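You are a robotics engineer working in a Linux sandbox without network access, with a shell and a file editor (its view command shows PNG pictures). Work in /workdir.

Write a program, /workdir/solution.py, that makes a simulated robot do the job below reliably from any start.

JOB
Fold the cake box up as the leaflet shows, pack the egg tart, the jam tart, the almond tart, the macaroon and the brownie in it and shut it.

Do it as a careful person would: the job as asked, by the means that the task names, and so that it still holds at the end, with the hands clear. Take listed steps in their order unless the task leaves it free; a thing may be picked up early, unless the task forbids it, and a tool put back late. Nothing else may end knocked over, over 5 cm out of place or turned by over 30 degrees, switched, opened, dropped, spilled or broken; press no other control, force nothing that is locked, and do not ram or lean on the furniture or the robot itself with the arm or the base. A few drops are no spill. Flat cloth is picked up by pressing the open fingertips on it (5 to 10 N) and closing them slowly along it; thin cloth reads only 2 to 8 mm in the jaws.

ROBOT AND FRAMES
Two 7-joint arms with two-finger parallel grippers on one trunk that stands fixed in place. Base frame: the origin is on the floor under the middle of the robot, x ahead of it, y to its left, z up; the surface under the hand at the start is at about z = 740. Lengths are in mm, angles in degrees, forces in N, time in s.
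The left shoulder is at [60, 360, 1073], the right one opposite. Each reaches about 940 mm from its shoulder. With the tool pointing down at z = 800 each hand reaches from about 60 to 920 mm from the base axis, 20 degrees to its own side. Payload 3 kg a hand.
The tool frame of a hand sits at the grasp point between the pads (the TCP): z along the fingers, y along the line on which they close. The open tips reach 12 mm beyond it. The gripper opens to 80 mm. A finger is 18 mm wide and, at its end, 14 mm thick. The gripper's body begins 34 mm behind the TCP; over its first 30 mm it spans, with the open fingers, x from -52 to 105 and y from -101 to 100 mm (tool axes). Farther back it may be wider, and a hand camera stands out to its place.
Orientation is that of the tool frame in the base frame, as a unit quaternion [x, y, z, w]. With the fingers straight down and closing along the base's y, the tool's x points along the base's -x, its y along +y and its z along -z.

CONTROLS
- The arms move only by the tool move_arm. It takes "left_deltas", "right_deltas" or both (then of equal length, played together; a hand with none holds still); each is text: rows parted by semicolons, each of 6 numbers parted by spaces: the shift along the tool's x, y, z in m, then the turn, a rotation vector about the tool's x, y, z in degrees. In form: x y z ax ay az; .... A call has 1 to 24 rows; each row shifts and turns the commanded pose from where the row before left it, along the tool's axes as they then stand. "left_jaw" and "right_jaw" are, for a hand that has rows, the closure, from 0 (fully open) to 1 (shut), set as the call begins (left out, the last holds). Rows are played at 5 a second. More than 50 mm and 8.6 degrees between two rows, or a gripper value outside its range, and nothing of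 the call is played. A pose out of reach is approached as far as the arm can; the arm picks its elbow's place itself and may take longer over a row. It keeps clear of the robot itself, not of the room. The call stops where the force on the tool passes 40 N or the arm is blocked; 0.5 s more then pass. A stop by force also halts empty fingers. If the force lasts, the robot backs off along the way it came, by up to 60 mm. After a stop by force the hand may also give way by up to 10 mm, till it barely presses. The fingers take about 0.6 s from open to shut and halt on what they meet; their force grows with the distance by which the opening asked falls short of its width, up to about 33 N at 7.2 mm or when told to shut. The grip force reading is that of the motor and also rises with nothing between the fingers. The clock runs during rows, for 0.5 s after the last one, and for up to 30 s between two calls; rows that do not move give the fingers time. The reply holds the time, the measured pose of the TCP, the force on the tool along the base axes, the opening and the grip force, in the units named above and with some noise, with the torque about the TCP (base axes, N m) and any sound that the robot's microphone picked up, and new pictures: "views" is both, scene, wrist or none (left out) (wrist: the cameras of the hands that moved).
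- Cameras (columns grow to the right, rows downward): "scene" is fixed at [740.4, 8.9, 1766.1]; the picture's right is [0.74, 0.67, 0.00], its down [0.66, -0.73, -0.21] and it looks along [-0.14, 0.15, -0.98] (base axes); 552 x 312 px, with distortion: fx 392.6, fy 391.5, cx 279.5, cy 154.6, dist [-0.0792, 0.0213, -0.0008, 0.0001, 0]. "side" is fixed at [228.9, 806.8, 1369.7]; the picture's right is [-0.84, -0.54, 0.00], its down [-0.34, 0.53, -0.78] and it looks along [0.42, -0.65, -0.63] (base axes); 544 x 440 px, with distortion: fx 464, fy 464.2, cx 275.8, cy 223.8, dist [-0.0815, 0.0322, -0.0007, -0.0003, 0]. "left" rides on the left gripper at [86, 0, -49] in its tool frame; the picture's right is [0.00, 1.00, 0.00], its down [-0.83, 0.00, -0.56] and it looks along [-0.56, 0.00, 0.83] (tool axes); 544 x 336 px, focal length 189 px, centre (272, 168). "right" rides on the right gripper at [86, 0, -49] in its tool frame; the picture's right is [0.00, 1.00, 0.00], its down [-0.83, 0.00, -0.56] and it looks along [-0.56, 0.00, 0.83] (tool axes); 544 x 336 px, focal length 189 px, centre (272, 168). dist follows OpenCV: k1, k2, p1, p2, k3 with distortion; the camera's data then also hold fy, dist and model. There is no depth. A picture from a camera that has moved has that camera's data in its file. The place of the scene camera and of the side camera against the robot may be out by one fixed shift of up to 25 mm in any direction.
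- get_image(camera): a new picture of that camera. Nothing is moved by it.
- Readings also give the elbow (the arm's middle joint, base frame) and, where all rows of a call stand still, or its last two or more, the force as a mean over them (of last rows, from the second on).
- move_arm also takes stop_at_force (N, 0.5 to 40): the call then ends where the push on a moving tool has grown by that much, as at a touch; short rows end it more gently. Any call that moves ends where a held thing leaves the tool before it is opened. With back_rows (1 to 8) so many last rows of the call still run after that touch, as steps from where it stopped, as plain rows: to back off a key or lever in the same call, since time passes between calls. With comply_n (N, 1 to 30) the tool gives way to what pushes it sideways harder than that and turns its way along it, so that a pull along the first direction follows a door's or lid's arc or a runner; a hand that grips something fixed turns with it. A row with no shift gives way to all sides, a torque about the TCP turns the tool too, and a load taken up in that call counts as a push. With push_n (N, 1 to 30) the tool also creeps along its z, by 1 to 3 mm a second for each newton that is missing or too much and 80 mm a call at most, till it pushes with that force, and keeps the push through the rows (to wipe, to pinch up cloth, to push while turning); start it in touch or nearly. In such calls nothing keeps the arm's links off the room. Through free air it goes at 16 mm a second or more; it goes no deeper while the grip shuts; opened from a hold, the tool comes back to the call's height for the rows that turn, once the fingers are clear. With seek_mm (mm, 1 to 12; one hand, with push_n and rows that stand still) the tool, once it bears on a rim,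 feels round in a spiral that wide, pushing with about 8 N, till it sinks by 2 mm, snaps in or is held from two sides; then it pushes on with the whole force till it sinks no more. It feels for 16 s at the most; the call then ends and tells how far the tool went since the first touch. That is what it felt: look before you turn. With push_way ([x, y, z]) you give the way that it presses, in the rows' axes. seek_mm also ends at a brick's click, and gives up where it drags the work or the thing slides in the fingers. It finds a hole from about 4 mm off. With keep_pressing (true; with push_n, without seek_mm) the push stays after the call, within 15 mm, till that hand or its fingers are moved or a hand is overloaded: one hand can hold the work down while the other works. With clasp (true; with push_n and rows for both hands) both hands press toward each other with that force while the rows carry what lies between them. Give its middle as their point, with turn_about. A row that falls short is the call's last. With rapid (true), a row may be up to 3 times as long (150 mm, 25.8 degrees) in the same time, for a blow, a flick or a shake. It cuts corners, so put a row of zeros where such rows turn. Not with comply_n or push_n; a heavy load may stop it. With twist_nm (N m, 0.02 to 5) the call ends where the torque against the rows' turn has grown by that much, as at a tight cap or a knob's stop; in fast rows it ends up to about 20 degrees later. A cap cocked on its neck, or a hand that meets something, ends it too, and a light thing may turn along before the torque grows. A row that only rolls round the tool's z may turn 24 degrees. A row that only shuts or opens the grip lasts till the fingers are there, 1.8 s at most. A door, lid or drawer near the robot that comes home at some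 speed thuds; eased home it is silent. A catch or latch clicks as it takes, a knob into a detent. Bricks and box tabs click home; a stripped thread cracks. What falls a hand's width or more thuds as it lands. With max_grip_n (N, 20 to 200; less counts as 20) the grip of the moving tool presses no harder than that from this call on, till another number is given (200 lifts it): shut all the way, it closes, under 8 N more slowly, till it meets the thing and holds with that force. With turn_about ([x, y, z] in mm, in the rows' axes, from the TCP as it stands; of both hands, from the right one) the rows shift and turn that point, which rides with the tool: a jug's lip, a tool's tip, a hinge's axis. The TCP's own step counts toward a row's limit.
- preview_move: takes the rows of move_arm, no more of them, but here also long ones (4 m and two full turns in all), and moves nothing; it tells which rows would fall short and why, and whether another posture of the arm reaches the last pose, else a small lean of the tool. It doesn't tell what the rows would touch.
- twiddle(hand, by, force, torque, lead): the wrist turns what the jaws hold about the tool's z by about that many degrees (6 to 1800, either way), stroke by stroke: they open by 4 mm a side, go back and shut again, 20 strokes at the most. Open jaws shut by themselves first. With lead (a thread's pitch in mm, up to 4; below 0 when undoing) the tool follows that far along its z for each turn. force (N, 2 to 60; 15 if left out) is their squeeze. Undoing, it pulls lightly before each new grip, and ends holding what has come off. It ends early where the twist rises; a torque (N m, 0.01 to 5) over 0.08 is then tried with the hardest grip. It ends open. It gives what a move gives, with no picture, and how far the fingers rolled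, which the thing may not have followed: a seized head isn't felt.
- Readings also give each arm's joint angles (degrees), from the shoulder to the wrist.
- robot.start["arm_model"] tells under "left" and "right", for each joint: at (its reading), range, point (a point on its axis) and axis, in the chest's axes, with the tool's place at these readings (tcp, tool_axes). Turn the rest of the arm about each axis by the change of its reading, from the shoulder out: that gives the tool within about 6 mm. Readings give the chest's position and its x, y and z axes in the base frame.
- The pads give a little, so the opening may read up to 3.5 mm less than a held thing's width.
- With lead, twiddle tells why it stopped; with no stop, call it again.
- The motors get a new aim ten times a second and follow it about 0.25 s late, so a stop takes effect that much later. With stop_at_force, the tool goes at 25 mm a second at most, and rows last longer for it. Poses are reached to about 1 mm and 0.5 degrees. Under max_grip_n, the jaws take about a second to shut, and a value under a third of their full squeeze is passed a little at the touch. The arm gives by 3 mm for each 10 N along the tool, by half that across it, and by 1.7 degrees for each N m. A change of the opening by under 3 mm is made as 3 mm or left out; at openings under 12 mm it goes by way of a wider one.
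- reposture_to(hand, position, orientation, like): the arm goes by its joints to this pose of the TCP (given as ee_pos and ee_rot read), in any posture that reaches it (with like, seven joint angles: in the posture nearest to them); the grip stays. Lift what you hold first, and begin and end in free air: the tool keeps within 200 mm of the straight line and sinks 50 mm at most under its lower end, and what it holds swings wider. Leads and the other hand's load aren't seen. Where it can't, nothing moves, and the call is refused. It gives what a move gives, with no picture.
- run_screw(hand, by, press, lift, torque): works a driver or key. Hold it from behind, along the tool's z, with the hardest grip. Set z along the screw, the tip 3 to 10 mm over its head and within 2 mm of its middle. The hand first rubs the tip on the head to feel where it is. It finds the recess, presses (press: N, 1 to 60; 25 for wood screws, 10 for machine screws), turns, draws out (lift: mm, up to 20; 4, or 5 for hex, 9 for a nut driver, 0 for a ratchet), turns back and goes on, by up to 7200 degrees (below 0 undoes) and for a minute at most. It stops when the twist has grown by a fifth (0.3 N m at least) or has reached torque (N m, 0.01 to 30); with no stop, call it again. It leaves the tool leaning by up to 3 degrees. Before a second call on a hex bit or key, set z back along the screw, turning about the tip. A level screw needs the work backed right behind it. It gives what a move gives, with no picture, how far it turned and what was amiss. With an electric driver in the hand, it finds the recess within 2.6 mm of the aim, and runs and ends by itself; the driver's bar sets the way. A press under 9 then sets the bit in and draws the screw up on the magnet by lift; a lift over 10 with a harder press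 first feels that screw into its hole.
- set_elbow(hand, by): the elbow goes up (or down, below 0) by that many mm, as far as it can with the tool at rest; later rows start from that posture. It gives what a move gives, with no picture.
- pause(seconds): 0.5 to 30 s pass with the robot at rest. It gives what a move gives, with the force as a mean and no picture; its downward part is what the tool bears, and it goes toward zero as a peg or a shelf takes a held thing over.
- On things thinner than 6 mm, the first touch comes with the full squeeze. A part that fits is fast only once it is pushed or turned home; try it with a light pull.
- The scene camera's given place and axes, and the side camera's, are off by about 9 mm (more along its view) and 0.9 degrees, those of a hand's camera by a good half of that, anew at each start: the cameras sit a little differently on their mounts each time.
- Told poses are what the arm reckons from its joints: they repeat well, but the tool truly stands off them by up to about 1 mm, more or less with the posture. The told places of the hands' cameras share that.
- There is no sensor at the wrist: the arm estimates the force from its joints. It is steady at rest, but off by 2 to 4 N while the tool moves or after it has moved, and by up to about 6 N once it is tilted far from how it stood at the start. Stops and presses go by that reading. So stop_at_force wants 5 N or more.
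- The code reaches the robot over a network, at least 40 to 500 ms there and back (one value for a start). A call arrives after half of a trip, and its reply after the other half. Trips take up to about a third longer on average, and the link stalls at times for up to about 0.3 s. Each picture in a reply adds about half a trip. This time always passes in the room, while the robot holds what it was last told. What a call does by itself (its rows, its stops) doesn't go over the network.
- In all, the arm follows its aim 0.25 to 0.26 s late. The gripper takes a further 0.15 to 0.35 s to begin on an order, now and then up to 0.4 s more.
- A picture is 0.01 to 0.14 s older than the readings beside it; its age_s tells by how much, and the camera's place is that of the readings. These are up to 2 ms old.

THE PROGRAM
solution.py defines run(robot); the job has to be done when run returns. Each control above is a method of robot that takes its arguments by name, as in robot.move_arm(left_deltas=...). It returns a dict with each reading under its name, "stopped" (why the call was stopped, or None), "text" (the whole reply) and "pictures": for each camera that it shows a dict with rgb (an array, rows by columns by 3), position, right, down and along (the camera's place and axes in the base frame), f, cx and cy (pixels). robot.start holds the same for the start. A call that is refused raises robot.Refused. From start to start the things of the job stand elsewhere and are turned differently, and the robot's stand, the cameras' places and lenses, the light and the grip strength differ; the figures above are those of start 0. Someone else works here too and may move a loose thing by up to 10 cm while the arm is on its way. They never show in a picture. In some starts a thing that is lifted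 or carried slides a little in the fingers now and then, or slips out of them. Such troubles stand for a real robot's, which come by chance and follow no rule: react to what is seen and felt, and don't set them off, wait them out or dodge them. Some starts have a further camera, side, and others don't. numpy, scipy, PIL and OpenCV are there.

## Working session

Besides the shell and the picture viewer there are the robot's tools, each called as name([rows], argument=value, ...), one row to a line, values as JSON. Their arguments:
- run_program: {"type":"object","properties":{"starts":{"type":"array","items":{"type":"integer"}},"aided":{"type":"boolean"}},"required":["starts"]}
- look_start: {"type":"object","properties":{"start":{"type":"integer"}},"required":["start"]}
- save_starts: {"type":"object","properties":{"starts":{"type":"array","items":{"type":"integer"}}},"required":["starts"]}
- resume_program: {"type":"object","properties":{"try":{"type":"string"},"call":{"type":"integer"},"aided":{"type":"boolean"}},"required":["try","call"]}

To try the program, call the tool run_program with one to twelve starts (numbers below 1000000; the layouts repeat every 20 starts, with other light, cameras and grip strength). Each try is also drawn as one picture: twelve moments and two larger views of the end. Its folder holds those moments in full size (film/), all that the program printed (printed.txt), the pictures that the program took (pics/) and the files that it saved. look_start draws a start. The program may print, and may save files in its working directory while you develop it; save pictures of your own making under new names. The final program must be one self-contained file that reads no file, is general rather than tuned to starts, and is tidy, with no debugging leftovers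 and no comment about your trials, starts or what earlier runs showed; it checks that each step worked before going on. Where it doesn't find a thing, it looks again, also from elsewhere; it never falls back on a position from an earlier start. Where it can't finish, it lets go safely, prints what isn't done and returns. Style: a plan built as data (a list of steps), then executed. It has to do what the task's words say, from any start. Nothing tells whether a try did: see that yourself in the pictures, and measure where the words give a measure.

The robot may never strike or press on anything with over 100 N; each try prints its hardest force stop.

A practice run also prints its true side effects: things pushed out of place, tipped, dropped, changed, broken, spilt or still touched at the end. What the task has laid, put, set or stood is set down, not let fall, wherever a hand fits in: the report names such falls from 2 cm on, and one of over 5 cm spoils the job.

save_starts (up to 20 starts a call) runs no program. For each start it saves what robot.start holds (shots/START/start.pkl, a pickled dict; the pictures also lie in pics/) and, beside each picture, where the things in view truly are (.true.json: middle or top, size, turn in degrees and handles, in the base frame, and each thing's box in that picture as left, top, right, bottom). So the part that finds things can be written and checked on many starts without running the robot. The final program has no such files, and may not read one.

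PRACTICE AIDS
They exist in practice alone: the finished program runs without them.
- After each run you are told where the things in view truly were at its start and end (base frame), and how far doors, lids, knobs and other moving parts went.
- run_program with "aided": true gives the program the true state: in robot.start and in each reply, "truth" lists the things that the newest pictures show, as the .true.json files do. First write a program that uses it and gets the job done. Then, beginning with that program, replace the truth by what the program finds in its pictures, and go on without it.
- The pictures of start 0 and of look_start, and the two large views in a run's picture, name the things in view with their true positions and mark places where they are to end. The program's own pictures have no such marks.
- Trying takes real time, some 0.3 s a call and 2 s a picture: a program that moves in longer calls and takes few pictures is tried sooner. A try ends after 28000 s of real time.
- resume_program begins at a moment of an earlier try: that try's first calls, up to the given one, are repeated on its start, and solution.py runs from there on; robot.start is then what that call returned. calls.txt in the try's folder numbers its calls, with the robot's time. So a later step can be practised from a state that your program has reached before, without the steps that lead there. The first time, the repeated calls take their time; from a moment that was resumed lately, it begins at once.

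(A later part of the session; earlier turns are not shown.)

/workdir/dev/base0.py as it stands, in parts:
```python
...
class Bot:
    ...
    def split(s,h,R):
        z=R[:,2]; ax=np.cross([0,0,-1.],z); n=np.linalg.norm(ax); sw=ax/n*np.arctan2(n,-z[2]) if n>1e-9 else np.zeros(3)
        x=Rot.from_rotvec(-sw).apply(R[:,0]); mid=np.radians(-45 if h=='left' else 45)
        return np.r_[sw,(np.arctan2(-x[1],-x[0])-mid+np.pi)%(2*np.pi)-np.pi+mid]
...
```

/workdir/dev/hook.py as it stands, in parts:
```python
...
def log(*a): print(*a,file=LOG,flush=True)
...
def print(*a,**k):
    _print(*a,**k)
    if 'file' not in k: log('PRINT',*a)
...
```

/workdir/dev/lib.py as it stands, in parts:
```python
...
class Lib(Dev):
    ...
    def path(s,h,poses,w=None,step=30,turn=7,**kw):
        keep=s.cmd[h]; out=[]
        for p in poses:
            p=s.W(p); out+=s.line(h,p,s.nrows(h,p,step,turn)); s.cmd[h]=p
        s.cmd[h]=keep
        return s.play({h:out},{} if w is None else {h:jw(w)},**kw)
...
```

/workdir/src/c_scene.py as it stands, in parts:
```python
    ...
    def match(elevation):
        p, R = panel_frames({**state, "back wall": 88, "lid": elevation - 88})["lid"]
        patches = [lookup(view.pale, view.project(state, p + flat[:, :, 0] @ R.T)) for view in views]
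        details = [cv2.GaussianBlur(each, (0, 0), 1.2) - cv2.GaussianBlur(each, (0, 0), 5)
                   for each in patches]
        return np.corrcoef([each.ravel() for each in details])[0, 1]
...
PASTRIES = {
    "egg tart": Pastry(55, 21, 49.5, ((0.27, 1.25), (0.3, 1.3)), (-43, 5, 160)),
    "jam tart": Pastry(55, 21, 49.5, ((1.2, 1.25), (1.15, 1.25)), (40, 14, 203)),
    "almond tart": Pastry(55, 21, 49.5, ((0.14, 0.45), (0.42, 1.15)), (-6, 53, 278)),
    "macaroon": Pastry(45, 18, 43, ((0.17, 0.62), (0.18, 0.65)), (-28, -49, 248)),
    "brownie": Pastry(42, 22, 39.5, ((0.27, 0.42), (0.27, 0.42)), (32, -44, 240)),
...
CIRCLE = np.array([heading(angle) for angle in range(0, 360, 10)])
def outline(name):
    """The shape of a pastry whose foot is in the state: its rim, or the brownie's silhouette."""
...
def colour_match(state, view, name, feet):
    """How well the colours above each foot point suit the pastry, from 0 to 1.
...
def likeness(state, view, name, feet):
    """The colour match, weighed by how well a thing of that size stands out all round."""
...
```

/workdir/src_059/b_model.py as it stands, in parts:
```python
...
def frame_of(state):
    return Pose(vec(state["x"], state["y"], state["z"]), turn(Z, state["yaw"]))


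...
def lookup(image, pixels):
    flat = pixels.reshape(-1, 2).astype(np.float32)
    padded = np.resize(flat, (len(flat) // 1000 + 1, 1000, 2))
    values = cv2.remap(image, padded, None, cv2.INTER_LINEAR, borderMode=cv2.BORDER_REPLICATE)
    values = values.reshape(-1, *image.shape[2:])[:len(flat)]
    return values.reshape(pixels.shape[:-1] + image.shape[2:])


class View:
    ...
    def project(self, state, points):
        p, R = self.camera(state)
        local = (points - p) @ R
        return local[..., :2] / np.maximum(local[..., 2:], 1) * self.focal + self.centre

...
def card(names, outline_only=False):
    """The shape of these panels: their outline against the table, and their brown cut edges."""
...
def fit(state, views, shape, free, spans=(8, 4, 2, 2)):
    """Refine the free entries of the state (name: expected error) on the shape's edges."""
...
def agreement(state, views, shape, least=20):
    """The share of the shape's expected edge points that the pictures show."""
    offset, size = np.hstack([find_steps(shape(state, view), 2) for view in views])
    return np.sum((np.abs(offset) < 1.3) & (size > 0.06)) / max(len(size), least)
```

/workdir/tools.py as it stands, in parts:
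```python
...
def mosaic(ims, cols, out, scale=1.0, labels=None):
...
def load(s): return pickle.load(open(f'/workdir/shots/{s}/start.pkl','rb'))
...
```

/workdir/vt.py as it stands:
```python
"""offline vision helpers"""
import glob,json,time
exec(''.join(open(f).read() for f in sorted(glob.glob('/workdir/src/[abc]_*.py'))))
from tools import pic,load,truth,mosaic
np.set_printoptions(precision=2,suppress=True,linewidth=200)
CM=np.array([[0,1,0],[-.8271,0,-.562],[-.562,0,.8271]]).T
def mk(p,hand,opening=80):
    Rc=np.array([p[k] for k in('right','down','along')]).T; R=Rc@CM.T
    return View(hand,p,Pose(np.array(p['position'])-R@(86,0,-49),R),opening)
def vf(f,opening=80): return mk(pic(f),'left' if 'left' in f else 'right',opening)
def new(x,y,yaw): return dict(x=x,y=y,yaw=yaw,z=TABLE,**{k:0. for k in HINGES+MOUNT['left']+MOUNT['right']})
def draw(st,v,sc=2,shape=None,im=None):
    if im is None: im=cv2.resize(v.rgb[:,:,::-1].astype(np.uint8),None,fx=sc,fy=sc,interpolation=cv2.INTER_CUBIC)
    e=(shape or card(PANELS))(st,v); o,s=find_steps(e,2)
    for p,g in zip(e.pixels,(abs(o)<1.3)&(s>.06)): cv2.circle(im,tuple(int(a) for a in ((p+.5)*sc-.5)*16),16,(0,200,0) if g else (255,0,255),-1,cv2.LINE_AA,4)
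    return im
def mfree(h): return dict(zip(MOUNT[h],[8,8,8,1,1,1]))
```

```bash
cd /workdir && awk '/^STEP 2 /{p=1} /^STEP 3 /{exit} p' runs/060_start12/log.txt | sed 's/<fold_right_side:[0-9]*//; s/  */ /g; s/\[ /[/g' | cut -c1-170 | head -56
```

```text
STEP 2 call 61 t109 fold up the right side
 62 t113 l travel:740<park:746 n13 p[0.6 234.9 189.4] F[0.5 1.3 -0.5] o0/22 q[12 -26 -44 164 -4 38 -97] 
 63 t116 r travel:740<pinch:757 n8 p[-88.6 -37. 83.6] F[1.8 0.1 1.1] o54/0 q[30 38 28 114 -2 20 -55] 
 64 t118 r pinch:758 n4 p[-89.1 -21.8 42.2] F[0.1 0.7 -0.2] o54/0 q[34 45 26 110 -4 17 -54] 
 65 t120 r pinch:760 n4 p[-88.3 -21.8 43.8] F[1.3 -1.7 3.7] o3/28 q[34 44 26 110 -4 17 -54] 
 66 t121 r heave:766<slide:770 n1 p[-89. -21.2 43.8] F[1.7 -1. 2.1] o3/28 q[34 44 26 111 -4 17 -54] 
 67 t123 r slide:773 n10 p[-88.7 -22.8 43.6] F[0.8 -2.7 2.4] o3/28 q[53 40 14 117 1 6 -29] 
 68 t126 l travel:740<picture:805<look:816 n11 p[-44. 230.9 164.8] F[-1.1 0.8 0.3] o0/22 q[-13 -23 -15 171 -11 32 -17] 
 69 t126 pic left picture:806<look:816
LOOK est [387.5, 259.0] 1.0 LS=90 agree 0.88 cpu 0.2
 tru [386.0, 259.0, 742.0] 1.0 tilt0 LS=90
 70 t130 l travel:740 n15 p[113.1 54.4 110.7] F[-0.1 -1. 0.8] o80/0 q[8 18 -3 128 4 62 -87] 
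 71 t132 r fold_right_side:1021 n6 p[-97.2 -21. 30.8] F[0.2 -1.5 4.7] o3/28 q[81 42 -11 120 -1 -4 -18] 
 72 t133 l fold_right_side:1022 n5 p[114.2 54.4 40.9] F[-0.6 0.1 -1.9] o80/0 q[7 28 -2 127 4 54 -87] 
 73 t135 l fold_right_side:1023 n5 p[89.1 54.3 40.6] F[-0.4 -0.3 0.6] o80/0 q[7 25 -2 132 5 51 -88] 
 74 t136 r fold_right_side:1024 n3 p[-93.2 -21.4 36.2] F[0.7 1.2 3.2] o3/28 q[67 40 1 119 -2 0 -22] 
 75 t137 r unpinch:777 n1 p[-92.9 -21. 35.5] F[0.9 -0.2 2. ] o40/0 q[67 40 1 119 -2 0 -22] 
 76 t138 r unpinch:778 n3 p[-100.4 -41.6 91.6] F[2.5 -0. 2.2] o40/0 q[66 30 2 126 -2 3 -22] 
 77 t140 r travel:740<park:746 n8 p[-0.3 -236.3 190.6] F[3.9 0. 1. ] o40/0 q[27 2 21 142 22 26 -63] 
 78 t142 l lift_hooked:931 n6 p[86.5 54.5 24.5] F[1.3 -0.8 -0.4] o80/0 q[10 22 -3 145 6 24 -88] 
 79 t145 l lift_hooked:933 n10 p[85.2 54.8 13.7] F[-0.6 3. 17.9] o80/0 q[9 23 -2 149 7 9 -88] 
 80 t146 l drive_over:921<lift_hooked:934 n1 p[83.5 55. 15.5] F[2.9 3.7 16.2] o78/3 q[10 22 -2 151 7 5 -87] 
 81 t147 l drive_over:921<lift_hooked:934 n1 p[82.1 54.9 18.1] F[3.6 0.1 15.8] o77/0 q[10 22 -2 153 7 0 -87] 
 82 t148 l drive_over:921<lift_hooked:934 n1 p[79.8 54.8 20. ] F[2.4 3.3 16.1] o74/1 q[10 22 -2 155 7 -5 -87] 
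 83 t149 l drive_over:921<lift_hooked:934 n1 p[78.1 54.8 22.4] F[2.3 2.1 12.1] o73/0 q[11 23 -2 157 7 -10 -87] 
 84 t150 l drive_over:921<lift_hooked:934 n1 p[76. 54.7 24.3] F[2.7 4.2 14.6] o70/0 q[11 23 -2 158 7 -14 -87] 
 85 t152 l drive_over:921<lift_hooked:934 n1 p[73. 54.9 25.4] F[2.9 -0.9 15.7] o66/0 q[10 24 -1 160 7 -19 -86] 
 86 t153 l drive_over:921<lift_hooked:934 n1 p[69.9 54.8 27. ] F[0.2 2.4 14.2] o63/0 q[11 25 -1 161 7 -24 -86] 
 87 t154 l drive_over:921<lift_hooked:934 n1 p[66.7 54.7 28.2] F[3.4 2. 16. ] o59/0 q[11 26 -1 162 7 -29 -86] 
 88 t156 l drive_over:921<lift_hooked:934 n1 p[65.1 54.6 28. ] F[-0.8 2.6 15.5] o56/0 q[19 27 -10 163 0 -30 -78] 
 89 t157 l drive_over:921<lift_hooked:934 n1 p[64.1 54.5 28.1] F[-3.8 2.4 13.8] o53/2 q[20 27 -10 163 0 -31 -78] 
 90 t158 l drive_over:921<lift_hooked:934 n1 p[63.4 54.4 27.5] F[-4.6 1.7 13.1] o49/4 q[19 27 -10 163 0 -31 -78] 
 91 t160 l drive_over:921<lift_hooked:934 n1 p[63.5 54.2 27.4] F[-1.7 2.4 9.8] o46/3 q[23 27 -14 163 -2 -31 -75] 
 92 t161 l drive_over:921<lift_hooked:934 n1 p[63.8 54. 26.9] F[-1. 1.4 4.9] o41/1 q[23 28 -14 163 -2 -31 -75] 
 93 t162 l drive_over:921<lift_hooked:934 n1 p[62.7 54.1 26.2] F[-0.5 0.9 6.5] o38/2 q[22 28 -14 163 -2 -31 -75] 
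 94 t163 l drive_over:921<lift_hooked:934 n1 p[61.8 54.1 25.5] F[-0.9 1.2 8.7] o34/2 q[22 28 -13 163 -2 -31 -75] 
 95 t165 l drive_over:921<lift_hooked:934 n1 p[60.5 54. 24.6] F[0. 0.7 7.4] o31/3 q[22 27 -13 163 -3 -30 -75] 
 96 t166 l drive_over:921<lift_hooked:934 n1 p[60.1 53.9 23.7] F[2.5 1.1 5.6] o28/3 q[22 26 -13 162 -3 -27 -75] 
 97 t167 l drive_over:921<lift_hooked:934 n1 p[60.3 53.9 23.5] F[2.2 2.1 5.7] o28/2 q[22 26 -13 162 -3 -26 -75] 
 98 t168 l drive_over:923<lift_hooked:934 n2 p[61.4 54. 25.6] F[0.3 -0.5 1.2] o28/1 q[21 25 -13 162 -4 -25 -75] 
 99 t169 l drive_over:926<lift_hooked:934 n1 p[63.1 54. 27.6] F[-0.2 1.8 1.1] o35/1 q[22 27 -14 163 -3 -30 -75] 
 100 t170 l drive_over:926<lift_hooked:934 n1 p[69.7 54.3 29.9] F[-0.1 0.8 -0.4] o48/0 q[22 26 -14 162 -3 -28 -75] 
 101 t171 l drive_over:926<lift_hooked:934 n1 p[77.1 53.8 28.2] F[-1.6 1.6 0.2] o59/0 q[20 24 -13 159 -6 -18 -74] 
 102 t173 l drive_over:926<lift_hooked:934 n1 p[84.5 54.3 24.3] F[0.3 2.8 -0.7] o68/0 q[11 22 -6 155 -10 -7 -73] 
 103 t174 l drive_over:927<lift_hooked:934 n6 p[91.5 54.2 104.2] F[-0.5 1.5 0.9] o68/0 q[6 6 -1 158 -8 7 -76] 
 104 t178 l travel:740<picture:805<look:816 n15 p[-19.7 -1.9 177. ] F[0.3 1.5 -0.8] o68/0 q[7 -21 13 165 9 41 13] 
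 105 t178 pic left picture:806<look:816<look_at:834
LOOK est [362.1, 256.7] 1.2 LS=71 RS=51 agree 0.95 cpu 0.9
 tru [362.0, 257.0, 742.0] 1.0 tilt0 LS=71 RS=51
PRINT Could not fold up the right side: the right side is not up
 106 t182 l travel:740<park:746<let_go:786 n14 p[1.6 235.3 188.9] F[-0.8 1.3 1.5] o68/0 q[8 -26 -41 163 -5 45 -115] 
 107 t186 l travel:740<picture:805<look:816 n14 p[-45.1 -0.9 164.7] F[0.1 2.7 0.4] o68/0 q[-30 -58 69 172 64 62 -20] 
 108 t186 pic left picture:806<look:816<look_at:834
LOOK est [362.4, 255.9] 1.1 LS=71 RS=54 agree 0.94 cpu 0.3
 tru [362.0, 257.0, 742.0] 1.0 tilt0 LS=71 RS=51
```

```bash
cd /workdir && ./lg 060_start3 9 150 | awk '/^STEP 11/{exit} /LOOK|tru|STEP 10/{print; if(/STEP 10/)p=1; next} p' | head -48; ./lg 060_start3 12 150 | awk '/^STEP 13/{exit} 1' | head -20
```

```text
LOOK est [554.5, 210.6] -4.4 LB=91 LF=85 LS=82 RB=89 RF=83 RS=84 agree 0.90 cpu 0.2
 tru [555.0, 211.0, 742.0] -4.0 LB=91 LF=84 LS=82 RB=89 RF=82 RS=83
STEP 10 call 211 t467 fold up the front wall
 212 t471 l pinch:757<raise_front:1089 n15 p[-87.4 50.7 83.9] F[2.1 1.6 1.9] o54/0 
 213 t473 l pinch:758<raise_front:1089 n4 p[-87.8 35.3 41.1] F[2.1 1.9 1.3] o54/0 
 214 t475 l pinch:760<raise_front:1089 n4 p[-87.7 35.4 41.3] F[1.8 1.5 1.2] o3/27 
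 215 t478 l heave:766<raise_front:1094 n10 p[-87.4 35.5 96.8] F[1. 0.4 0.9] o2/27 
 216 t484 r raise_front:1095 n24 p[-55.2 -225.5 124.6] F[0.2 -0.2 -1.4] o0/21 
 217 t486 r raise_front:1095 n5 p[-62.9 -224.1 64.1] F[-1.2 0. -3.1] o0/21 
 218 t488 r raise_front:1096 n7 p[-62.6 -190.2 28.5] F[0.8 -1.6 -1.6] o0/20 
 219 t491 l heave:766<raise_front:1097 n11 p[-85.6 35.6 51.5] F[0.4 -0.4 3.1] o2/27 STOP stopped in row 11 (left hand): the force on the tool passed i
PRINT Could not fold up the front wall: the left arm stopped: stopped in row 11 (left hand): the force on the tool passed its limit at 40 N (the readi
 220 t492 r release:799<let_go:786 n1 p[-62.4 -189.1 29.1] F[0.2 1.3 -2.4] o0/21 
 221 t494 r release:800<let_go:786 n6 p[-62.1 -238.5 79.3] F[0.8 3.8 -3.2] o0/21 
 222 t500 r park:746<let_go:786 n24 p[-11.7 -235.5 176.5] F[0.6 1. -0.8] o0/21 
 223 t502 r park:746<let_go:786 n5 p[-0.2 -235.5 190.5] F[-1.3 1.7 -0.9] o0/21 
 224 t503 l heave:766<release:790<let_go:786 n2 p[-84.1 35.6 51.5] F[-4.2 -1.9 32.8] o2/27 
 225 t505 l unpinch:777<release:791<let_go:786 n1 p[-84.2 35.8 51.4] F[-0.1 -0.3 2. ] o40/0 
 226 t507 l unpinch:778<release:791<let_go:786 n3 p[-84.8 56.1 97.3] F[1.1 -0.5 -0.8] o40/0 
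 227 t510 l park:746<let_go:786 n8 p[-0.6 235.5 190.4] F[1. 1.6 -0.3] o40/0 
 228 t514 l picture:805<look:816 n14 p[-45.5 0. 164.1] F[1.7 0.5 1.6] o40/0 
 229 t514 pic left picture:806<look:816<look_at_front:1120
LOOK est [554.7, 209.3] -5.0 FW=50 IW=15 LB=89 LF=85 LS=85 RB=89 RF=83 RS=83 WT=53 agree 0.80 cpu 0.1
 tru [556.0, 210.0, 742.0] -4.0 LB=91 LF=84 LS=82 RB=89 RF=82 RS=83
 230 t519 l pinch:757<raise_front:1089 n15 p[-86.2 51.7 83.6] F[2.6 -1.3 1.1] o54/0 
 231 t521 l pinch:758<raise_front:1089 n4 p[-86.4 35.8 41.9] F[2.5 -0.1 0.9] o54/0 
 232 t523 l pinch:760<raise_front:1089 n4 p[-86.5 35.9 41.6] F[2.1 -0.2 0.7] o3/27 
 233 t526 l heave:766<raise_front:1094 n10 p[-86.5 35.7 96.2] F[2.7 1.2 0.2] o3/27 
 234 t532 r raise_front:1095 n24 p[-54.7 -225.3 123.7] F[1.4 -0.8 -3. ] o0/20 
 235 t534 r raise_front:1095 n5 p[-62.5 -223.4 63.1] F[0.4 1.6 -2.2] o0/21 
 236 t536 r raise_front:1096 n7 p[-60.2 -194.4 27.1] F[1.3 -7.3 -4.3] o0/21 
 237 t539 l heave:766<raise_front:1097 n11 p[-85.8 36.4 41.1] F[-1.5 2.6 17.2] o3/27 
 238 t544 r raise_front:1098 n18 p[-62.2 -111.6 89.4] F[1.1 -0.3 -1.5] o0/21 
 239 t550 r raise_front:1102 n20 p[-44. -59.3 67.4] F[-2.2 1.2 2.2] o0/21 
 240 t551 r raise_front:1102 n5 p[-38.6 -58.6 56.9] F[-0.1 1.7 2.9] o0/21 
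 241 t553 r raise_front:1102 n5 p[-35.4 -61.3 45.5] F[1.1 3.9 0.3] o0/21 
 242 t556 r raise_front:1107 n9 p[-40.2 -97.8 99.6] F[0.8 0.6 -1.8] o0/21 
 243 t558 r raise_front:1109 n6 p[-40.8 -166.8 129.5] F[-0.2 0.8 -1.9] o0/21 
 244 t564 r park:746<raise_front:1110 n24 p[-5. -315.6 184. ] F[-1.9 -0.1 0.4] o0/21 
 245 t565 r park:746<raise_front:1110 n3 p[-0.3 -334.6 191.3] F[-1.3 0.2 -1.3] o0/21 
 246 t567 l heave:766<slide:770<raise_front:1111 n2 p[-86.1 35.8 42.5] F[1.8 2.1 1. ] o3/27 
 247 t570 l slide:773<raise_front:1111 n11 p[-86.9 35.8 42.6] F[0.9 -0.5 1. ] o3/27 
 248 t571 l unpinch:777<raise_front:1112 n1 p[-86.8 36. 42.6] F[1.3 -0.6 1.1] o40/0 
 249 t573 l unpinch:778<raise_front:1112 n3 p[-87. 56.4 98.7] F[1.1 1.3 -0.4] o40/0 
 250 t577 l picture:805<look:816 n15 p[-44.6 0.7 165.8] F[0.6 0.8 0.1] o40/0 
 251 t577 pic left picture:806<look:816<look_at_front:1120
LOOK est [561.5, 110.1] -0.4 FW=50 IW=15 LB=90 LF=85 LS=83 RB=89 RF=83 RS=85 WT=53 agree 0.82 cpu 0.1
 tru [562.0, 111.0, 742.0] 0.0 FW=50 IW=16 LB=91 LF=84 LS=82 RB=89 RF=82 RS=83 WT=53
STEP 12 call 278 t635 fold up the back wall
 279 t640 l park:746<hold_tray:1168 n14 p[0.1 234.2 189.8] F[0.4 -1. 1.3] o40/0 
 280 t642 r pinch:757<hold_tray:1169 n8 p[-86.5 -41. 84.5] F[1. 1.1 -1.9] o54/0 
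 281 t644 r pinch:758<hold_tray:1169<raise_back:1176 n4 p[-86.6 -26.3 42.5] F[-2. 0.3 -0.5] o54/0 
 282 t647 r pinch:760<hold_tray:1169<raise_back:1176 n4 p[-86.6 -26.4 42.4] F[-2. 0.2 -0.5] o3/27 
 283 t648 r heave:766<hold_tray:1170<raise_back:1176 n1 p[-86.6 -26.3 42.4] F[-4.9 -2.4 11.2] o3/27 
 284 t654 l raise_back:1178 n24 p[-43.5 374.3 123.9] F[1.1 -1.6 1.9] o0/21 
 285 t656 l raise_back:1178 n5 p[-48.7 391.5 52.2] F[2. -0.6 0.2] o0/21 
 286 t658 r heave:766<raise_back:1179 n9 p[-87. -25.6 86.2] F[-0.3 1.8 -1.3] o3/27 
 287 t661 l raise_back:1180 n7 p[-48.7 349.6 17.2] F[2.5 2.7 6.2] o0/21 
 288 t663 r heave:766<raise_back:1181 n9 p[-85.7 -26.5 42. ] F[-2. -4.8 10.2] o3/27 
 289 t670 l raise_back:1182 n24 p[-49.6 209.7 202.6] F[2.8 -0.9 -0.1] o0/21 
 290 t676 l raise_back:1182 n24 p[-48.7 114.5 71.3] F[1.9 -1.2 1.5] o0/21 
 291 t681 l raise_back:1182 n24 p[-49.7 192.4 194.8] F[2. -1.5 1. ] o0/21 
 292 t685 l raise_back:1182 n15 p[-49. 345.5 150. ] F[2.1 -1.9 0.9] o0/21 
 293 t687 l raise_back:1187 n4 p[-49.2 345.3 259.7] F[2. -1.5 -0.9] o0/21 
 294 t691 l picture:805<look:816 n16 p[-44.1 209.5 258.5] F[0.3 0.6 0.5] o0/21 
 295 t691 pic left picture:806<look:816<look_at:834
 296 t695 l picture:805<look:816 n3 p[-74.9 229.6 329.7] F[1.2 1.2 0.7] o0/20 
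 297 t695 pic left picture:806<look:816<look_at:834
```

```bash
cd /workdir && ./lg 060_start3 17 190 | grep -E "STEP|SPOT|HELD|held c|PRINT|pic right held" | head -44; grep "pic right held" runs/060_start3/log.txt | head -4; ls runs/060_start3/pics | grep right.png | tail -32 | tr '\n' ' '
```

```text
STEP 17 call 428 t953 pack the egg tart
SPOT egg tart [513.2 -88.7 750. -0. ] tru [515.0, -88.0, 761.0] -90.0 0
SPOT egg tart [514.4 -88.6 750. -0. ] tru [515.0, -88.0, 761.0] -90.0 0
 438 t968 pic right held:1289<hd:1515<pick:1319
 held colour [0.8]
HELD egg tart [1.8 0.6 -24.8] tru [1.1 0.8 -11.1] 0
 441 t973 pic right held:1289<hd:1515<pack:1328
 held colour [0.81]
HELD egg tart [-2.7 2.7 -21. ] tru [1.3 0.7 -11. ] 0
SPOT egg tart [516.3 118. 743. 0. ] tru [517.0, 118.0, 754.0] -82.0 0
STEP 18 call 445 t980 pack the jam tart
SPOT jam tart [512.7 -172.5 750. -0. ] tru [515.0, -172.0, 761.0] -86.0 0
SPOT jam tart [511.7 -172.5 750. 0. ] tru [515.0, -172.0, 761.0] -86.0 0
 454 t993 pic right held:1289<hd:1515<pick:1319
 held colour [0.14]
HELD jam tart None tru [2.5 1.6 -11.6] 0
PRINT Could not pack the jam tart: the jam tart is not in the fingers
SPOT jam tart [512.2 -171. 750. -0. ] tru [514.0, -171.0, 761.0] -86.0 0
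SPOT jam tart [511.2 -171.1 750. -0. ] tru [514.0, -171.0, 761.0] -86.0 0
 469 t1019 pic right held:1289<hd:1515<pick:1319
 held colour [0.16]
HELD jam tart None tru [2. 1.3 -11.9] 0
PRINT Could not pack the jam tart: the jam tart is not in the fingers
SPOT jam tart [511.3 -170. 750. -0. ] tru [513.0, -169.0, 761.0] -85.0 0
SPOT jam tart [534.1 -133.5 750. 0. ] tru [538.0, -132.0, 761.0] -85.0 0
SPOT jam tart [534.9 -132.2 750. -0. ] tru [538.0, -132.0, 761.0] -85.0 0
 486 t1046 pic right held:1289<hd:1515<pick:1319
 held colour [0.18]
HELD jam tart None tru [1.3 1.2 -11.5] 0
PRINT Could not pack the jam tart: the jam tart is not in the fingers
SPOT jam tart [535.7 -130.6 750. -0. ] tru [537.0, -130.0, 761.0] -85.0 0
SPOT jam tart [534.5 -130.3 750. -0. ] tru [537.0, -130.0, 761.0] -85.0 0
 501 t1071 pic right held:1289<hd:1515<pick:1319
 held colour [0.2]
HELD jam tart None tru [2.9 1.6 -9.8] 0
PRINT Could not pack the jam tart: the jam tart is not in the fingers
PRINT FAILED at step 18 call 504
  438 t968 pic right held:1289<hd:1515<pick:1319
  441 t973 pic right held:1289<hd:1515<pack:1328
  454 t993 pic right held:1289<hd:1515<pick:1319
  469 t1019 pic right held:1289<hd:1515<pick:1319
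000_right.png 015_right.png 018_right.png 020_right.png 482_right.png 484_right.png 487_right.png 492_right.png 495_right.png 499_right.png 501_right.png 504_right.png 508_right.png 514_right.png 516_right.png 519_right.png 524_right.png 529_right.png 531_right.png 534_right.png 537_right.png 541_right.png 547_right.png 549_right.png 552_right.png 557_right.png 
```

```bash
cd /workdir && python3 -c "
from tools import *
fs=['060_start3/pics/492','060_start3/pics/495','060_start3/pics/504','060_start3/pics/508','060_start5/pics/454','060_start5/pics/472']
mosaic([cv2.imread(f'runs/{f}_right.png') for f in fs],2,'tmp/m.png',1.0,fs)"
```

```text
(no output)
```

View /workdir/tmp/m.png

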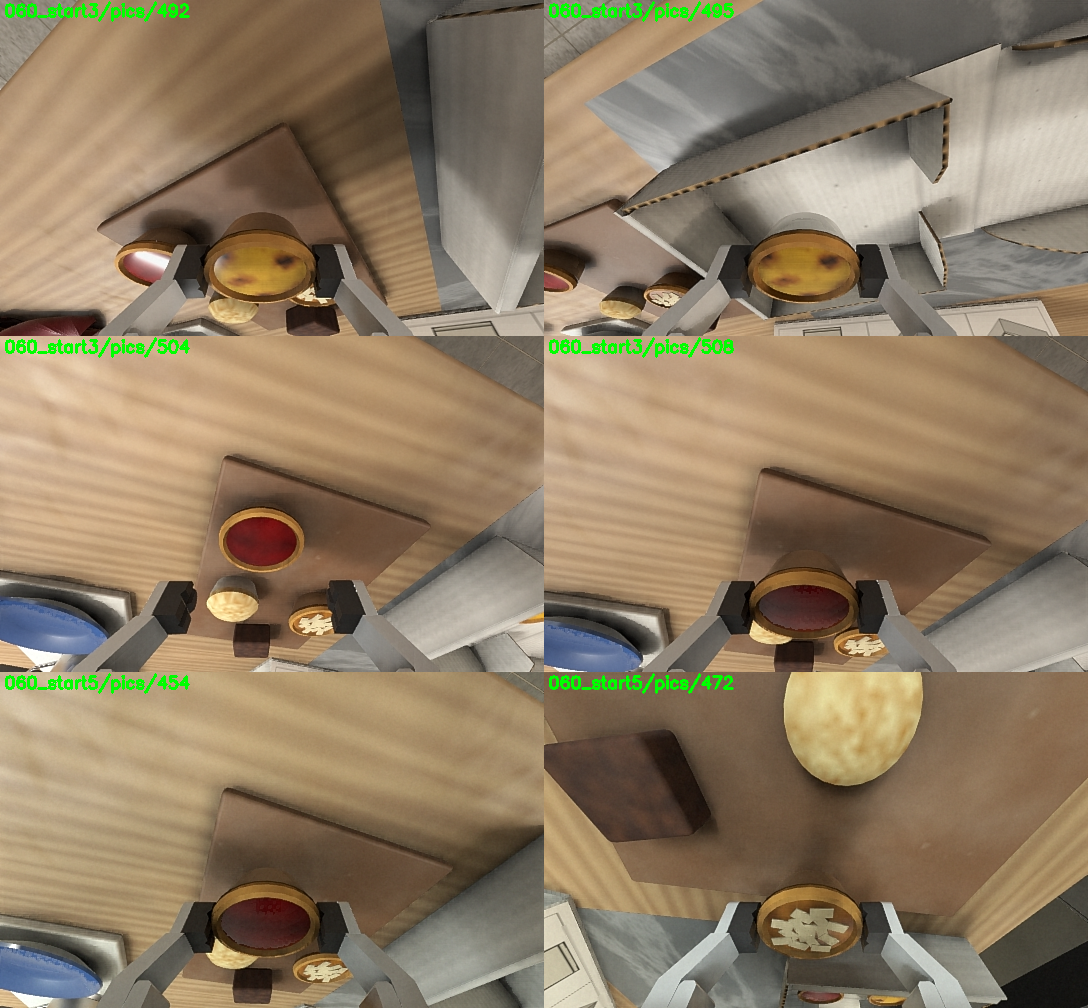

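```bash
cd /workdir && cat > tmp/h1.py <<'E'
import sys; sys.path.insert(0,'/workdir')
from vt import *
import re,pickle,os
def pics(run):
    # map picture log lines to files, in order
    L=[l for l in open(f'runs/{run}/log.txt')]
    fs=sorted(f for f in glob.glob(f'runs/{run}/pics/*_right.png') if '000_' not in f)
    out=[];name=None;k=0
    P=[]
    for l in L:
        m=re.match(r'STEP \d+ .* pack the (.*)',l)
        if m: name=m[1].strip()
        elif l.startswith('STEP'): name=None
        if ' pic right' in l: P.append((name,l))
    return P,fs
for run in ('060_start3','060_start5'):
    P,fs=pics(run); st=pickle.loads(pickle.load(open(f'runs/{run}/states.pkl','rb'))[17][1])['box']
    assert len(P)==len(fs),(len(P),len(fs))
    for (name,l),f in zip(P,fs):
        if not name or 'look' in l: continue
        v=vf(f,PASTRIES[name].grip)
        p={**st,**dict(zip('xyz',v.tool.p-22*Z)),'yaw':np.degrees(np.arctan2(v.tool.R[1,0],v.tool.R[0,0]))}
        fit(p,[v],outline(name),{'x':3,'y':3,'z':2},(10,6,3,2))
        foot=frame_of(p).p
        print(run[-2:],f[-13:-10],name[:6],'HELD' if 'held' in l else '    ','agree %.2f colour %.2f like %.2f'%(agreement(p,[v],outline(name)),colour_match(p,v,name,foot[None])[0],likeness(p,v,name,foot[None])[0]),((foot-v.tool.p)@v.tool.R).round(0))
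E
python3 tmp/h1.py | sort -k4,5 | cut -c1-90
```

```text
t5 467 almond      agree 0.08 colour 0.06 like 0.00 [-2. -0. 20.]
t5 499 browni      agree 0.18 colour 0.00 like 0.00 [ 0. -1. 23.]
t5 497 macaro      agree 0.20 colour 0.26 like 0.03 [ 2.  2. 23.]
t5 464 almond      agree 0.22 colour 0.27 like 0.01 [-0. -1. 22.]
t5 484 macaro      agree 0.26 colour 0.89 like 0.00 [-3.  2. 20.]
t5 502 browni      agree 0.26 colour 0.00 like 0.00 [ 0. -3. 22.]
t5 481 macaro      agree 0.27 colour 0.89 like 0.17 [-3. -1. 20.]
t5 479 almond      agree 0.28 colour 0.07 like 0.01 [ 2.  0. 24.]
t5 514 browni      agree 0.32 colour 0.00 like 0.00 [ 1. -2. 22.]
t5 472 almond HELD agree 0.33 colour 0.72 like 0.72 [ 1.  1. 21.]
t5 475 almond HELD agree 0.38 colour 0.58 like 0.00 [-0.  1. 24.]
t5 489 macaro HELD agree 0.55 colour 0.83 like 0.83 [-0.  0. 23.]
t5 493 macaro HELD agree 0.60 colour 0.86 like 0.63 [ 0. -0. 22.]
t5 507 browni HELD agree 0.96 colour 0.94 like 0.09 [ 1.  0. 22.]
t5 510 browni HELD agree 0.87 colour 0.93 like 0.00 [ 2.  0. 22.]
t3 484 egg ta      agree 0.09 colour 0.14 like 0.00 [ 1. -0. 23.]
t3 487 egg ta      agree 0.13 colour 0.25 like 0.03 [ 1. -0. 23.]
t3 499 egg ta      agree 0.25 colour 0.07 like 0.00 [ 0.  0. 22.]
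t3 501 jam ta      agree 0.19 colour 0.19 like 0.00 [ 3.  1. 25.]
t3 504 jam ta      agree 0.20 colour 0.26 like 0.00 [-0.  4. 23.]
t3 516 jam ta      agree 0.17 colour 0.21 like 0.00 [ 0. -3. 22.]
t3 519 jam ta      agree 0.19 colour 0.25 like 0.00 [ 1.  6. 23.]
t3 531 jam ta      agree 0.16 colour 0.20 like 0.00 [ 1. -5. 22.]
t3 534 jam ta      agree 0.12 colour 0.24 like 0.00 [-1.  3. 22.]
t3 537 jam ta      agree 0.12 colour 0.20 like 0.00 [ 1.  1. 22.]
t3 549 jam ta      agree 0.13 colour 0.17 like 0.01 [ 1. -2. 22.]
t3 552 jam ta      agree 0.12 colour 0.21 like 0.00 [ 0.  0. 22.]
t5 428 egg ta      agree 0.12 colour 0.13 like 0.00 [ 1. -5. 23.]
t5 432 egg ta      agree 0.25 colour 0.25 like 0.00 [-1. -2. 22.]
t5 444 egg ta      agree 0.12 colour 0.06 like 0.00 [ 1.  1. 22.]
t5 446 jam ta      agree 0.15 colour 0.20 like 0.03 [ 2.  1. 22.]
t5 449 jam ta      agree 0.43 colour 0.19 like 0.06 [-0. -1. 24.]
t5 462 jam ta      agree 0.17 colour 0.02 like 0.00 [-0.  0. 22.]
t3 492 egg ta HELD agree 0.54 colour 0.80 like 0.80 [-2. -0. 24.]
t3 495 egg ta HELD agree 0.62 colour 0.81 like 0.81 [-1.  1. 24.]
t3 508 jam ta HELD agree 0.29 colour 0.13 like 0.00 [ 0.  1. 22.]
t3 524 jam ta HELD agree 0.35 colour 0.16 like 0.00 [ 1. -1. 21.]
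t3 541 jam ta HELD agree 0.48 colour 0.17 like 0.14 [ 3.  1. 20.]
t3 557 jam ta HELD agree 0.42 colour 0.21 like 0.08 [ 0. -0. 19.]
t5 437 egg ta HELD agree 0.60 colour 0.85 like 0.85 [-1. -1. 25.]
t5 440 egg ta HELD agree 0.68 colour 0.84 like 0.84 [-1. -0. 25.]
t5 454 jam ta HELD agree 0.23 colour 0.28 like 0.04 [ 2.  0. 21.]
t5 457 jam ta HELD agree 0.46 colour 0.46 like 0.46 [ 1.  0. 21.]
```

```bash
cd /workdir && cat > tmp/h2.py <<'E'
import sys; sys.path.insert(0,'/workdir')
from vt import *
import re,pickle,os
exec(open('tmp/h1.py').read().split("for run in")[0].split("import re,pickle,os")[1])
def patch(st,v,name):
    w,h=PASTRIES[name][:2]
    pts=(np.linspace(0.1,0.47,7)[:,None,None]*w*CIRCLE)@v.tool.R.T+v.tool.p+(h-22)*Z
    return np.log(lookup(cv2.GaussianBlur(v.rgb,(0,0),1.5),v.project(st,pts))+15).reshape(-1,3)
def sim(a,b):
    d=a-b; g=np.clip(np.median(d),-0.25,0.25); d=d-g
    return np.median(np.linalg.norm(d,axis=1)), np.mean(np.linalg.norm(d,axis=1)<0.25)
for run in ('060_start3','060_start5'):
    P,fs=pics(run); st=pickle.loads(pickle.load(open(f'runs/{run}/states.pkl','rb'))[17][1])['box']
    for name in PASTRIES:
        L=[(f,'held' in l) for (n,l),f in zip(P,fs) if n==name and 'look' not in l]
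        H=[f for f,h in L if h]
        if not H: continue
        a=patch(st,vf(H[0]),name)
        print(run[-2:],name,' '.join(('H' if h else 'n')+'%.2f/%.2f'%sim(a,patch(st,vf(f),name)) for f,h in L if f!=H[0]))
E
python3 tmp/h2.py
```

```text
t3 egg tart n0.66/0.02 n0.67/0.03 H0.13/0.84 n0.76/0.01
t3 jam tart n1.04/0.04 n0.74/0.04 n1.05/0.06 n0.74/0.06 H0.06/0.85 n1.01/0.08 n0.78/0.06 n0.81/0.08 H0.12/0.78 n1.13/0.01 n0.79/0.10 H0.15/0.73
t5 egg tart n0.75/0.00 n0.67/0.05 H0.27/0.45 n0.87/0.00
t5 jam tart n0.88/0.12 n0.54/0.10 H0.25/0.48 n1.22/0.00
t5 almond tart n0.50/0.15 n0.47/0.24 H0.11/0.85 n0.46/0.29
t5 macaroon n0.18/0.63 n0.59/0.14 H0.03/0.98 n0.53/0.08
t5 brownie n1.48/0.00 n1.74/0.02 H0.09/0.91 n1.34/0.01
```

```bash
cd /workdir && cat mock2.py | cut -c1-220; sed -n 1,60p kin.py | cut -c1-200
```

```text
"""dry run of the final-style program with ideal vision: python3 mock2.py layouts..."""
import sys,glob,numpy as np
import kin
from tools import load,truth
exec(''.join(open(f).read() for f in sorted(glob.glob('/workdir/src/[a-g]_*.py'))))
EDGE=dict(zip(range(20),[391,441,341,391,441,391,391,494,391,494,494,494,341,341,391,391,441,391,494,391]))
class M:
    class Refused(Exception): pass
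    def __init__(s,st):
        s.q={h:np.array(st[h+'_joint angles'],float) for h in('left','right')}; s.T={h:kin.frames(h,s.q[h])[-1] for h in s.q}; s.op={'left':80,'right':80}
        s.n=0; s.t=0; s.start=s.rep(); s.bad={}; s.step=''
    def rep(s):
        d=dict(stopped=None,text='',clock=0)
        for h in s.q: d.update({h+'_ee_pos':s.T[h][:3,3].copy(),h+'_ee_rot':Rotation.from_matrix(s.T[h][:3,:3]).as_quat(),h+'_contact_force':np.zeros(3),h+'_opening':s.op[h],h+'_grasp_force':30})
        return d
    def move_arm(s,**k):
        s.n+=1; h='left' if 'left_deltas' in k else 'right'; r=np.array([[float(v) for v in r.split()] for r in k[h+'_deltas'].split(';')]); s.t+=len(r)*.2+.85
        if h+'_jaw' in k: s.op[h]=80*(1-k[h+'_jaw'])
        worst=(999,); err=0; lim=(99,0); fl=(99,''); o='left' if h=='right' else 'right'; Co=None
        for i in range(len(r)):
            assert np.linalg.norm(r[i,:3])<=.05 and np.linalg.norm(r[i,3:])<=8.6,r[i]
            D=np.eye(4); D[:3,3]=r[i,:3]*1000; D[:3,:3]=Rotation.from_rotvec(r[i,3:],degrees=True).as_matrix(); s.T[h]=s.T[h]@D
            s.q[h],e,a=kin.ik(h,s.q[h],s.T[h][:3,3],s.T[h][:3,:3]); 
            if max(e,a)>1.5:
                best=min((kin.reach(h,s.T[h][:3,3],s.T[h][:3,:3],np.array(kin.AM[h]['at'])+np.array([-.5*d,0,d,0,0,0,t]),8) for d in(0,-40,40) for t in(0,60)),key=lambda r:max(r[1:]))
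                if max(best[1:])<max(e,a): s.bad.setdefault((s.step,h[0],'reposture',''),''); s.q[h],e,a=best
            err=max(err,e,a); m=np.minimum(s.q[h]-kin.LO,kin.HI-s.q[h]); lim=min(lim,(round(m.min()),m.argmin()+1))
            if i%5==4 or i==len(r)-1 and len(r)>2:
                C=kin.cloud(h,s.q[h],s.op[h]); fl=min(fl,kin.floor(C))
                if np.linalg.norm(s.T[h][:3,3]-s.T[o][:3,3])<450: Co=Co or kin.cloud(o,s.q[o],s.op[o]); worst=min(worst,kin.clearance(C,Co))
        f=sys._getframe(1); lines=[]
        while f: 
            if f.f_code.co_filename=='<string>' and f.f_code.co_name not in('move','go','travel'): lines.append(f'{f.f_code.co_name}:{f.f_lineno}')
            f=f.f_back
        for bad,txt in((worst[0]<25,f'clear{worst}'),(err>1.5,f'err{err:.0f}'),(lim[0]<5,f'lim{lim[0]}j{lim[1]}'),(fl[0]<6,f'floor{fl}')):
            if bad: s.bad.setdefault((s.step,h[0],lines[0],txt[:3]),txt)
        return s.rep()
def dry(n):
    st=load(n); T=truth(n); m=M(st); job=Job(m); job.arms.clicks=2; b=T['cake box']; G=globals()
    feet={k:vec(*T[k]['centre'][:2],BOARD) for k in PASTRIES}
    Arms.view=lambda s,h:type('V',(),dict(tool=s.measured(h)))
    Job.find_blank=lambda s:s.box.update(x=b['centre'][0],y=b['centre'][1],yaw=b['yaw'])
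    G['fit']=G['search_place']=lambda *a,**k:None; G['agreement']=lambda *a,**k:0 if ('up the front' in m.full or 'lock' in m.full) and a[0]['front wall']==0 else 1; G['slots_open']=lambda *a:'lock' not in m.full; G['fin
    G['find_pastry']=lambda st,v,name,*a:{**st,**dict(zip('xyz',job.pastries.get(name,feet[name]))),'yaw':T[name]['yaw']}
    G['find_pastries']=lambda st,v,names,*a:{k:find_pastry(st,v,k) for k in names}
    Job.spot=lambda s,name,*a:find_pastry(s.box,0,name); Job.held=lambda s,name:vec(0,0,-22)
    def sv(box,views,shape,ranges,*a):
        for h in ranges:
            if h in BENDS: box[h]=76 if 'side' in h and 'upright' not in m.full else BENDS[h].wanted
            elif h=='front wall': box[h]=90 if 'lock' in m.full else 52
            elif h=='inner wall': box[h]=98 if box['wall top']>80 else 20
    G['search_values']=sv; G['lid_elevation']=lambda *a:180
    for s in PLAN:
        m.step=s.what[:22]; m.full=s.what; t=m.t; s.action(job)
        if 0: print(s.what,round(m.t-t))
    print('layout',n,'edge',EDGE[n],'pmax',job.board_side,m.n,'calls',round(m.t),'s')
    agg={}
    for k,v in m.bad.items():
        if k[3] not in('flo',): agg.setdefault(k[0],[]).append(f'{k[1]} {k[2]} {v}'.replace("'","").replace(', ',','))
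    for k,v in agg.items(): print('   ',k,'|','; '.join(v[:4]))
for a in sys.argv[1:]: dry(int(a))
import numpy as np
from scipy.spatial.transform import Rotation as Rot
from scipy.spatial import cKDTree
from tools import load
AM=load(0)['arm_model']
DH=[(0,333,0),(0,0,-90),(0,316,90),(82.5,0,90),(-82.5,384,-90),(0,0,90),(88,0,90)]
def toq(h,r):
    r=np.array(r,float); s=-1 if h=='left' else 1
    return np.radians([s*r[0],r[1],s*r[2],-r[3],s*r[4],180-r[5],s*r[6]+45])
def frames(h,r):
    T=np.eye(4); T[:3,3]=[60,360 if h=='left' else -360,740]; out=[]
    for (a,d,al),q in zip(DH,toq(h,r)):
        ca,sa,c,s=np.cos(np.radians(al)),np.sin(np.radians(al)),np.cos(q),np.sin(q)
        T=T@np.array([[c,-s,0,a],[s*ca,c*ca,-sa,-d*sa],[s*sa,c*sa,ca,d*ca],[0,0,0,1]]); out.append(T)
    c,s=np.cos(np.radians(135)),np.sin(np.radians(135))
    out.append(T@np.array([[c,-s,0,0],[s,c,0,0],[0,0,1,207],[0,0,0,1]])); return out
LO,HI=np.array(AM['left']['range']).T
def ik(h,r,p,R,it=12):
    r=np.array(r,float); s=-1 if h=='left' else 1; sg=np.array([s,1,s,-1,s,-1,s])
    for _it in range(it):
        F=frames(h,r); T=F[-1]
        e=np.r_[(p-T[:3,3])/300,Rot.from_matrix(R@T[:3,:3].T).as_rotvec()]
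        if np.abs(e).max()<3e-4: break
        J=np.array([np.r_[np.cross(f[:3,2],T[:3,3]-f[:3,3])/300,f[:3,2]]*g for f,g in zip(F,sg)]).T
        free=np.ones(7)
        for _ in range(3):
            Jf=J*free; d=np.degrees(Jf.T@np.linalg.solve(Jf@Jf.T+1e-3*np.eye(6),e))
            bad=((r+d<LO)|(r+d>HI))&(free>0)
            if not bad.any(): break
            free[bad]=0
        if _it==0:
            N=np.eye(7)-np.linalg.pinv(J)@J; u=(2*r-LO-HI)/(HI-LO); d=d+np.clip(N@(-40*u**7-np.array([0,0,.08,0,0,0,0])*r),-3,3)
        r=np.clip(r+d*min(1,10/max(np.abs(d).max(),1e-9)),LO,HI)
    T=frames(h,r)[-1]
    return r,np.linalg.norm(p-T[:3,3]),np.degrees(Rot.from_matrix(R@T[:3,:3].T).magnitude())
def boxpts(lo,hi,st=9):
    g=[np.linspace(a,b,max(2,int(np.ceil((b-a)/st))+1)) for a,b in zip(lo,hi)]
    P=np.stack(np.meshgrid(*g),-1).reshape(-1,3); m=((P==np.array(lo,float))|(P==np.array(hi,float))).any(1); return P[m]
def cyl(a,b,r0,r1=None,st=12,cap=True):
    a,b=np.array(a,float),np.array(b,float); r1=r1 or r0; L=np.linalg.norm(b-a); z=(b-a)/L
    x=np.cross(z,[.3,.5,.81]); x/=np.linalg.norm(x); y=np.cross(z,x); P=[]
    def ring(c,r): t=np.linspace(0,2*np.pi,max(4,int(6.28*r/st)),endpoint=False); P.append(c+r*(np.outer(np.cos(t),x)+np.outer(np.sin(t),y)))
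    for u in np.linspace(0,1,int(L/st)+2): ring(a+(b-a)*u,r0+(r1-r0)*u)
    for c,r in ((a,r0),(b,r1)):
        for q in np.arange(1,r,st): ring(c,q)
    return np.vstack(P)
PARTS={'l2':(1,cyl((0,0,-60),(0,0,130),60)),'l3':(2,np.vstack([cyl((0,0,-316),(0,0,-60),60),cyl((82,-55,0),(82,110,0),58)])),
 'l4':(3,np.vstack([cyl((0,0,-55),(0,0,110),58),cyl((-82,30,0),(-82,124,0),56)])),
 'l5':(4,np.vstack([cyl((0,0,-264),(0,0,-200),56),cyl((0,10,-200),(0,85,-60),52,38),cyl((0,40,0),(0,125,0),50)])),
 'l6':(5,np.vstack([cyl((0,0,-44),(0,0,56),48),cyl((88,-51,0),(88,82,0),45),cyl((0,10,0),(88,20,0),48)])),
 'l7':(7,np.vstack([cyl((0,0,-155),(0,0,-100),45),boxpts((-30,0,-148),(30,88,-105))])),
 'hand':(7,np.vstack([boxpts((-21,-102,-60),(21,102,-34)),boxpts((-32,-102,-100),(32,102,-60))])),
 'cam':(7,np.vstack([boxpts((68,-16,-66),(105,16,-32)),cyl((30,0,-100),(86,0,-49),9)]))}
def cloud(h,r,op=0):
    F=frames(h,r); C={n:P@F[k][:3,:3].T+F[k][:3,3] for n,(k,P) in PARTS.items()}
    f=np.vstack([boxpts((-9,op/2,-6),(9,op/2+14,12.2),5),boxpts((-10.5,op/2+4,-34),(10.5,op/2+26,-18),7)]); f=np.vstack([f,f*[1,-1,1]])
    C['fing']=f@F[7][:3,:3].T+F[7][:3,3]; return C
def clearance(A,B):
    na=sum([[n]*len(p) for n,p in A.items()],[]); nb=sum([[n]*len(p) for n,p in B.items()],[])
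    d,j=cKDTree(np.vstack(list(B.values()))).query(np.vstack(list(A.values())),distance_upper_bound=120); i=d.argmin()
```

```bash
cd /workdir && cat > tmp/f1.py <<'E'
import sys; sys.path.insert(0,'/workdir')
from vt import *
import re,pickle,os
FRONT=["front wall","wall top","inner wall"]
SH={'left side':'LS','right side':'RS','left front ear':'LF','right front ear':'RF','left back ear':'LB','right back ear':'RB','front wall':'FW','wall top':'WT','inner wall':'IW','back wall':'BW','lid':'LID','left lid wing':'LW','right lid wing':'RW','lid flap':'FL'}
ims=[]
for run in ('060_start3','060_start5'):
    L=open(f'runs/{run}/log.txt').read().split('\n'); fs=sorted(f for f in glob.glob(f'runs/{run}/pics/*_left.png') if '000_' not in f); k=-1; step=0
    st0=pickle.loads(pickle.load(open(f'runs/{run}/states.pkl','rb'))[10][1])['box']
    for i,l in enumerate(L):
        if l.startswith('STEP'): step=int(l.split()[1])
        if ' pic left' in l: k+=1
        if l.startswith('LOOK est') and 8<=step<=11:
            m=re.match(r'LOOK est \[(.*), (.*)\] (\S+) (.*) agree',l); st={**st0,'x':float(m[1]),'y':float(m[2]),'yaw':float(m[3])}
            d=dict(a.split('=') for a in m[4].split())
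            for h,s in SH.items(): st[h]=float(d.get(s,0))
            v=vf(fs[k],40); flat={**st,**dict.fromkeys(FRONT,0.)}; sh=card(FRONT,outline_only=True)
            a=agreement(flat,[v],sh); f2=dict(flat); fit(f2,[v],sh,{'front wall':4,'x':2,'y':2},(5,3,2)); 
            print(run[-2:],step,fs[k][-12:-9],'%.2f %.2f'%(a,agreement(f2,[v],sh)),len(sh(flat,v).pixels),round(f2['front wall']),'FW' in L[i+1])
            if run[-1]=='3' and step==10: ims.append(draw(flat,v,1))
mosaic(ims,2,'tmp/m.png')
E
python3 tmp/f1.py
```

```text
t3 8 236 0.82 0.80 65 0 False
t3 9 251 0.78 0.78 65 0 False
t3 10 271 0.38 0.78 65 1 False
t3 10 295 0.14 0.26 65 -2 True
t3 11 324 0.11 0.25 65 -1 True
t5 8 229 0.75 0.75 65 0 False
t5 9 245 0.75 0.75 65 0 False
t5 10 269 0.14 0.20 65 -1 True
t5 11 298 0.17 0.16 63 -1 True
```

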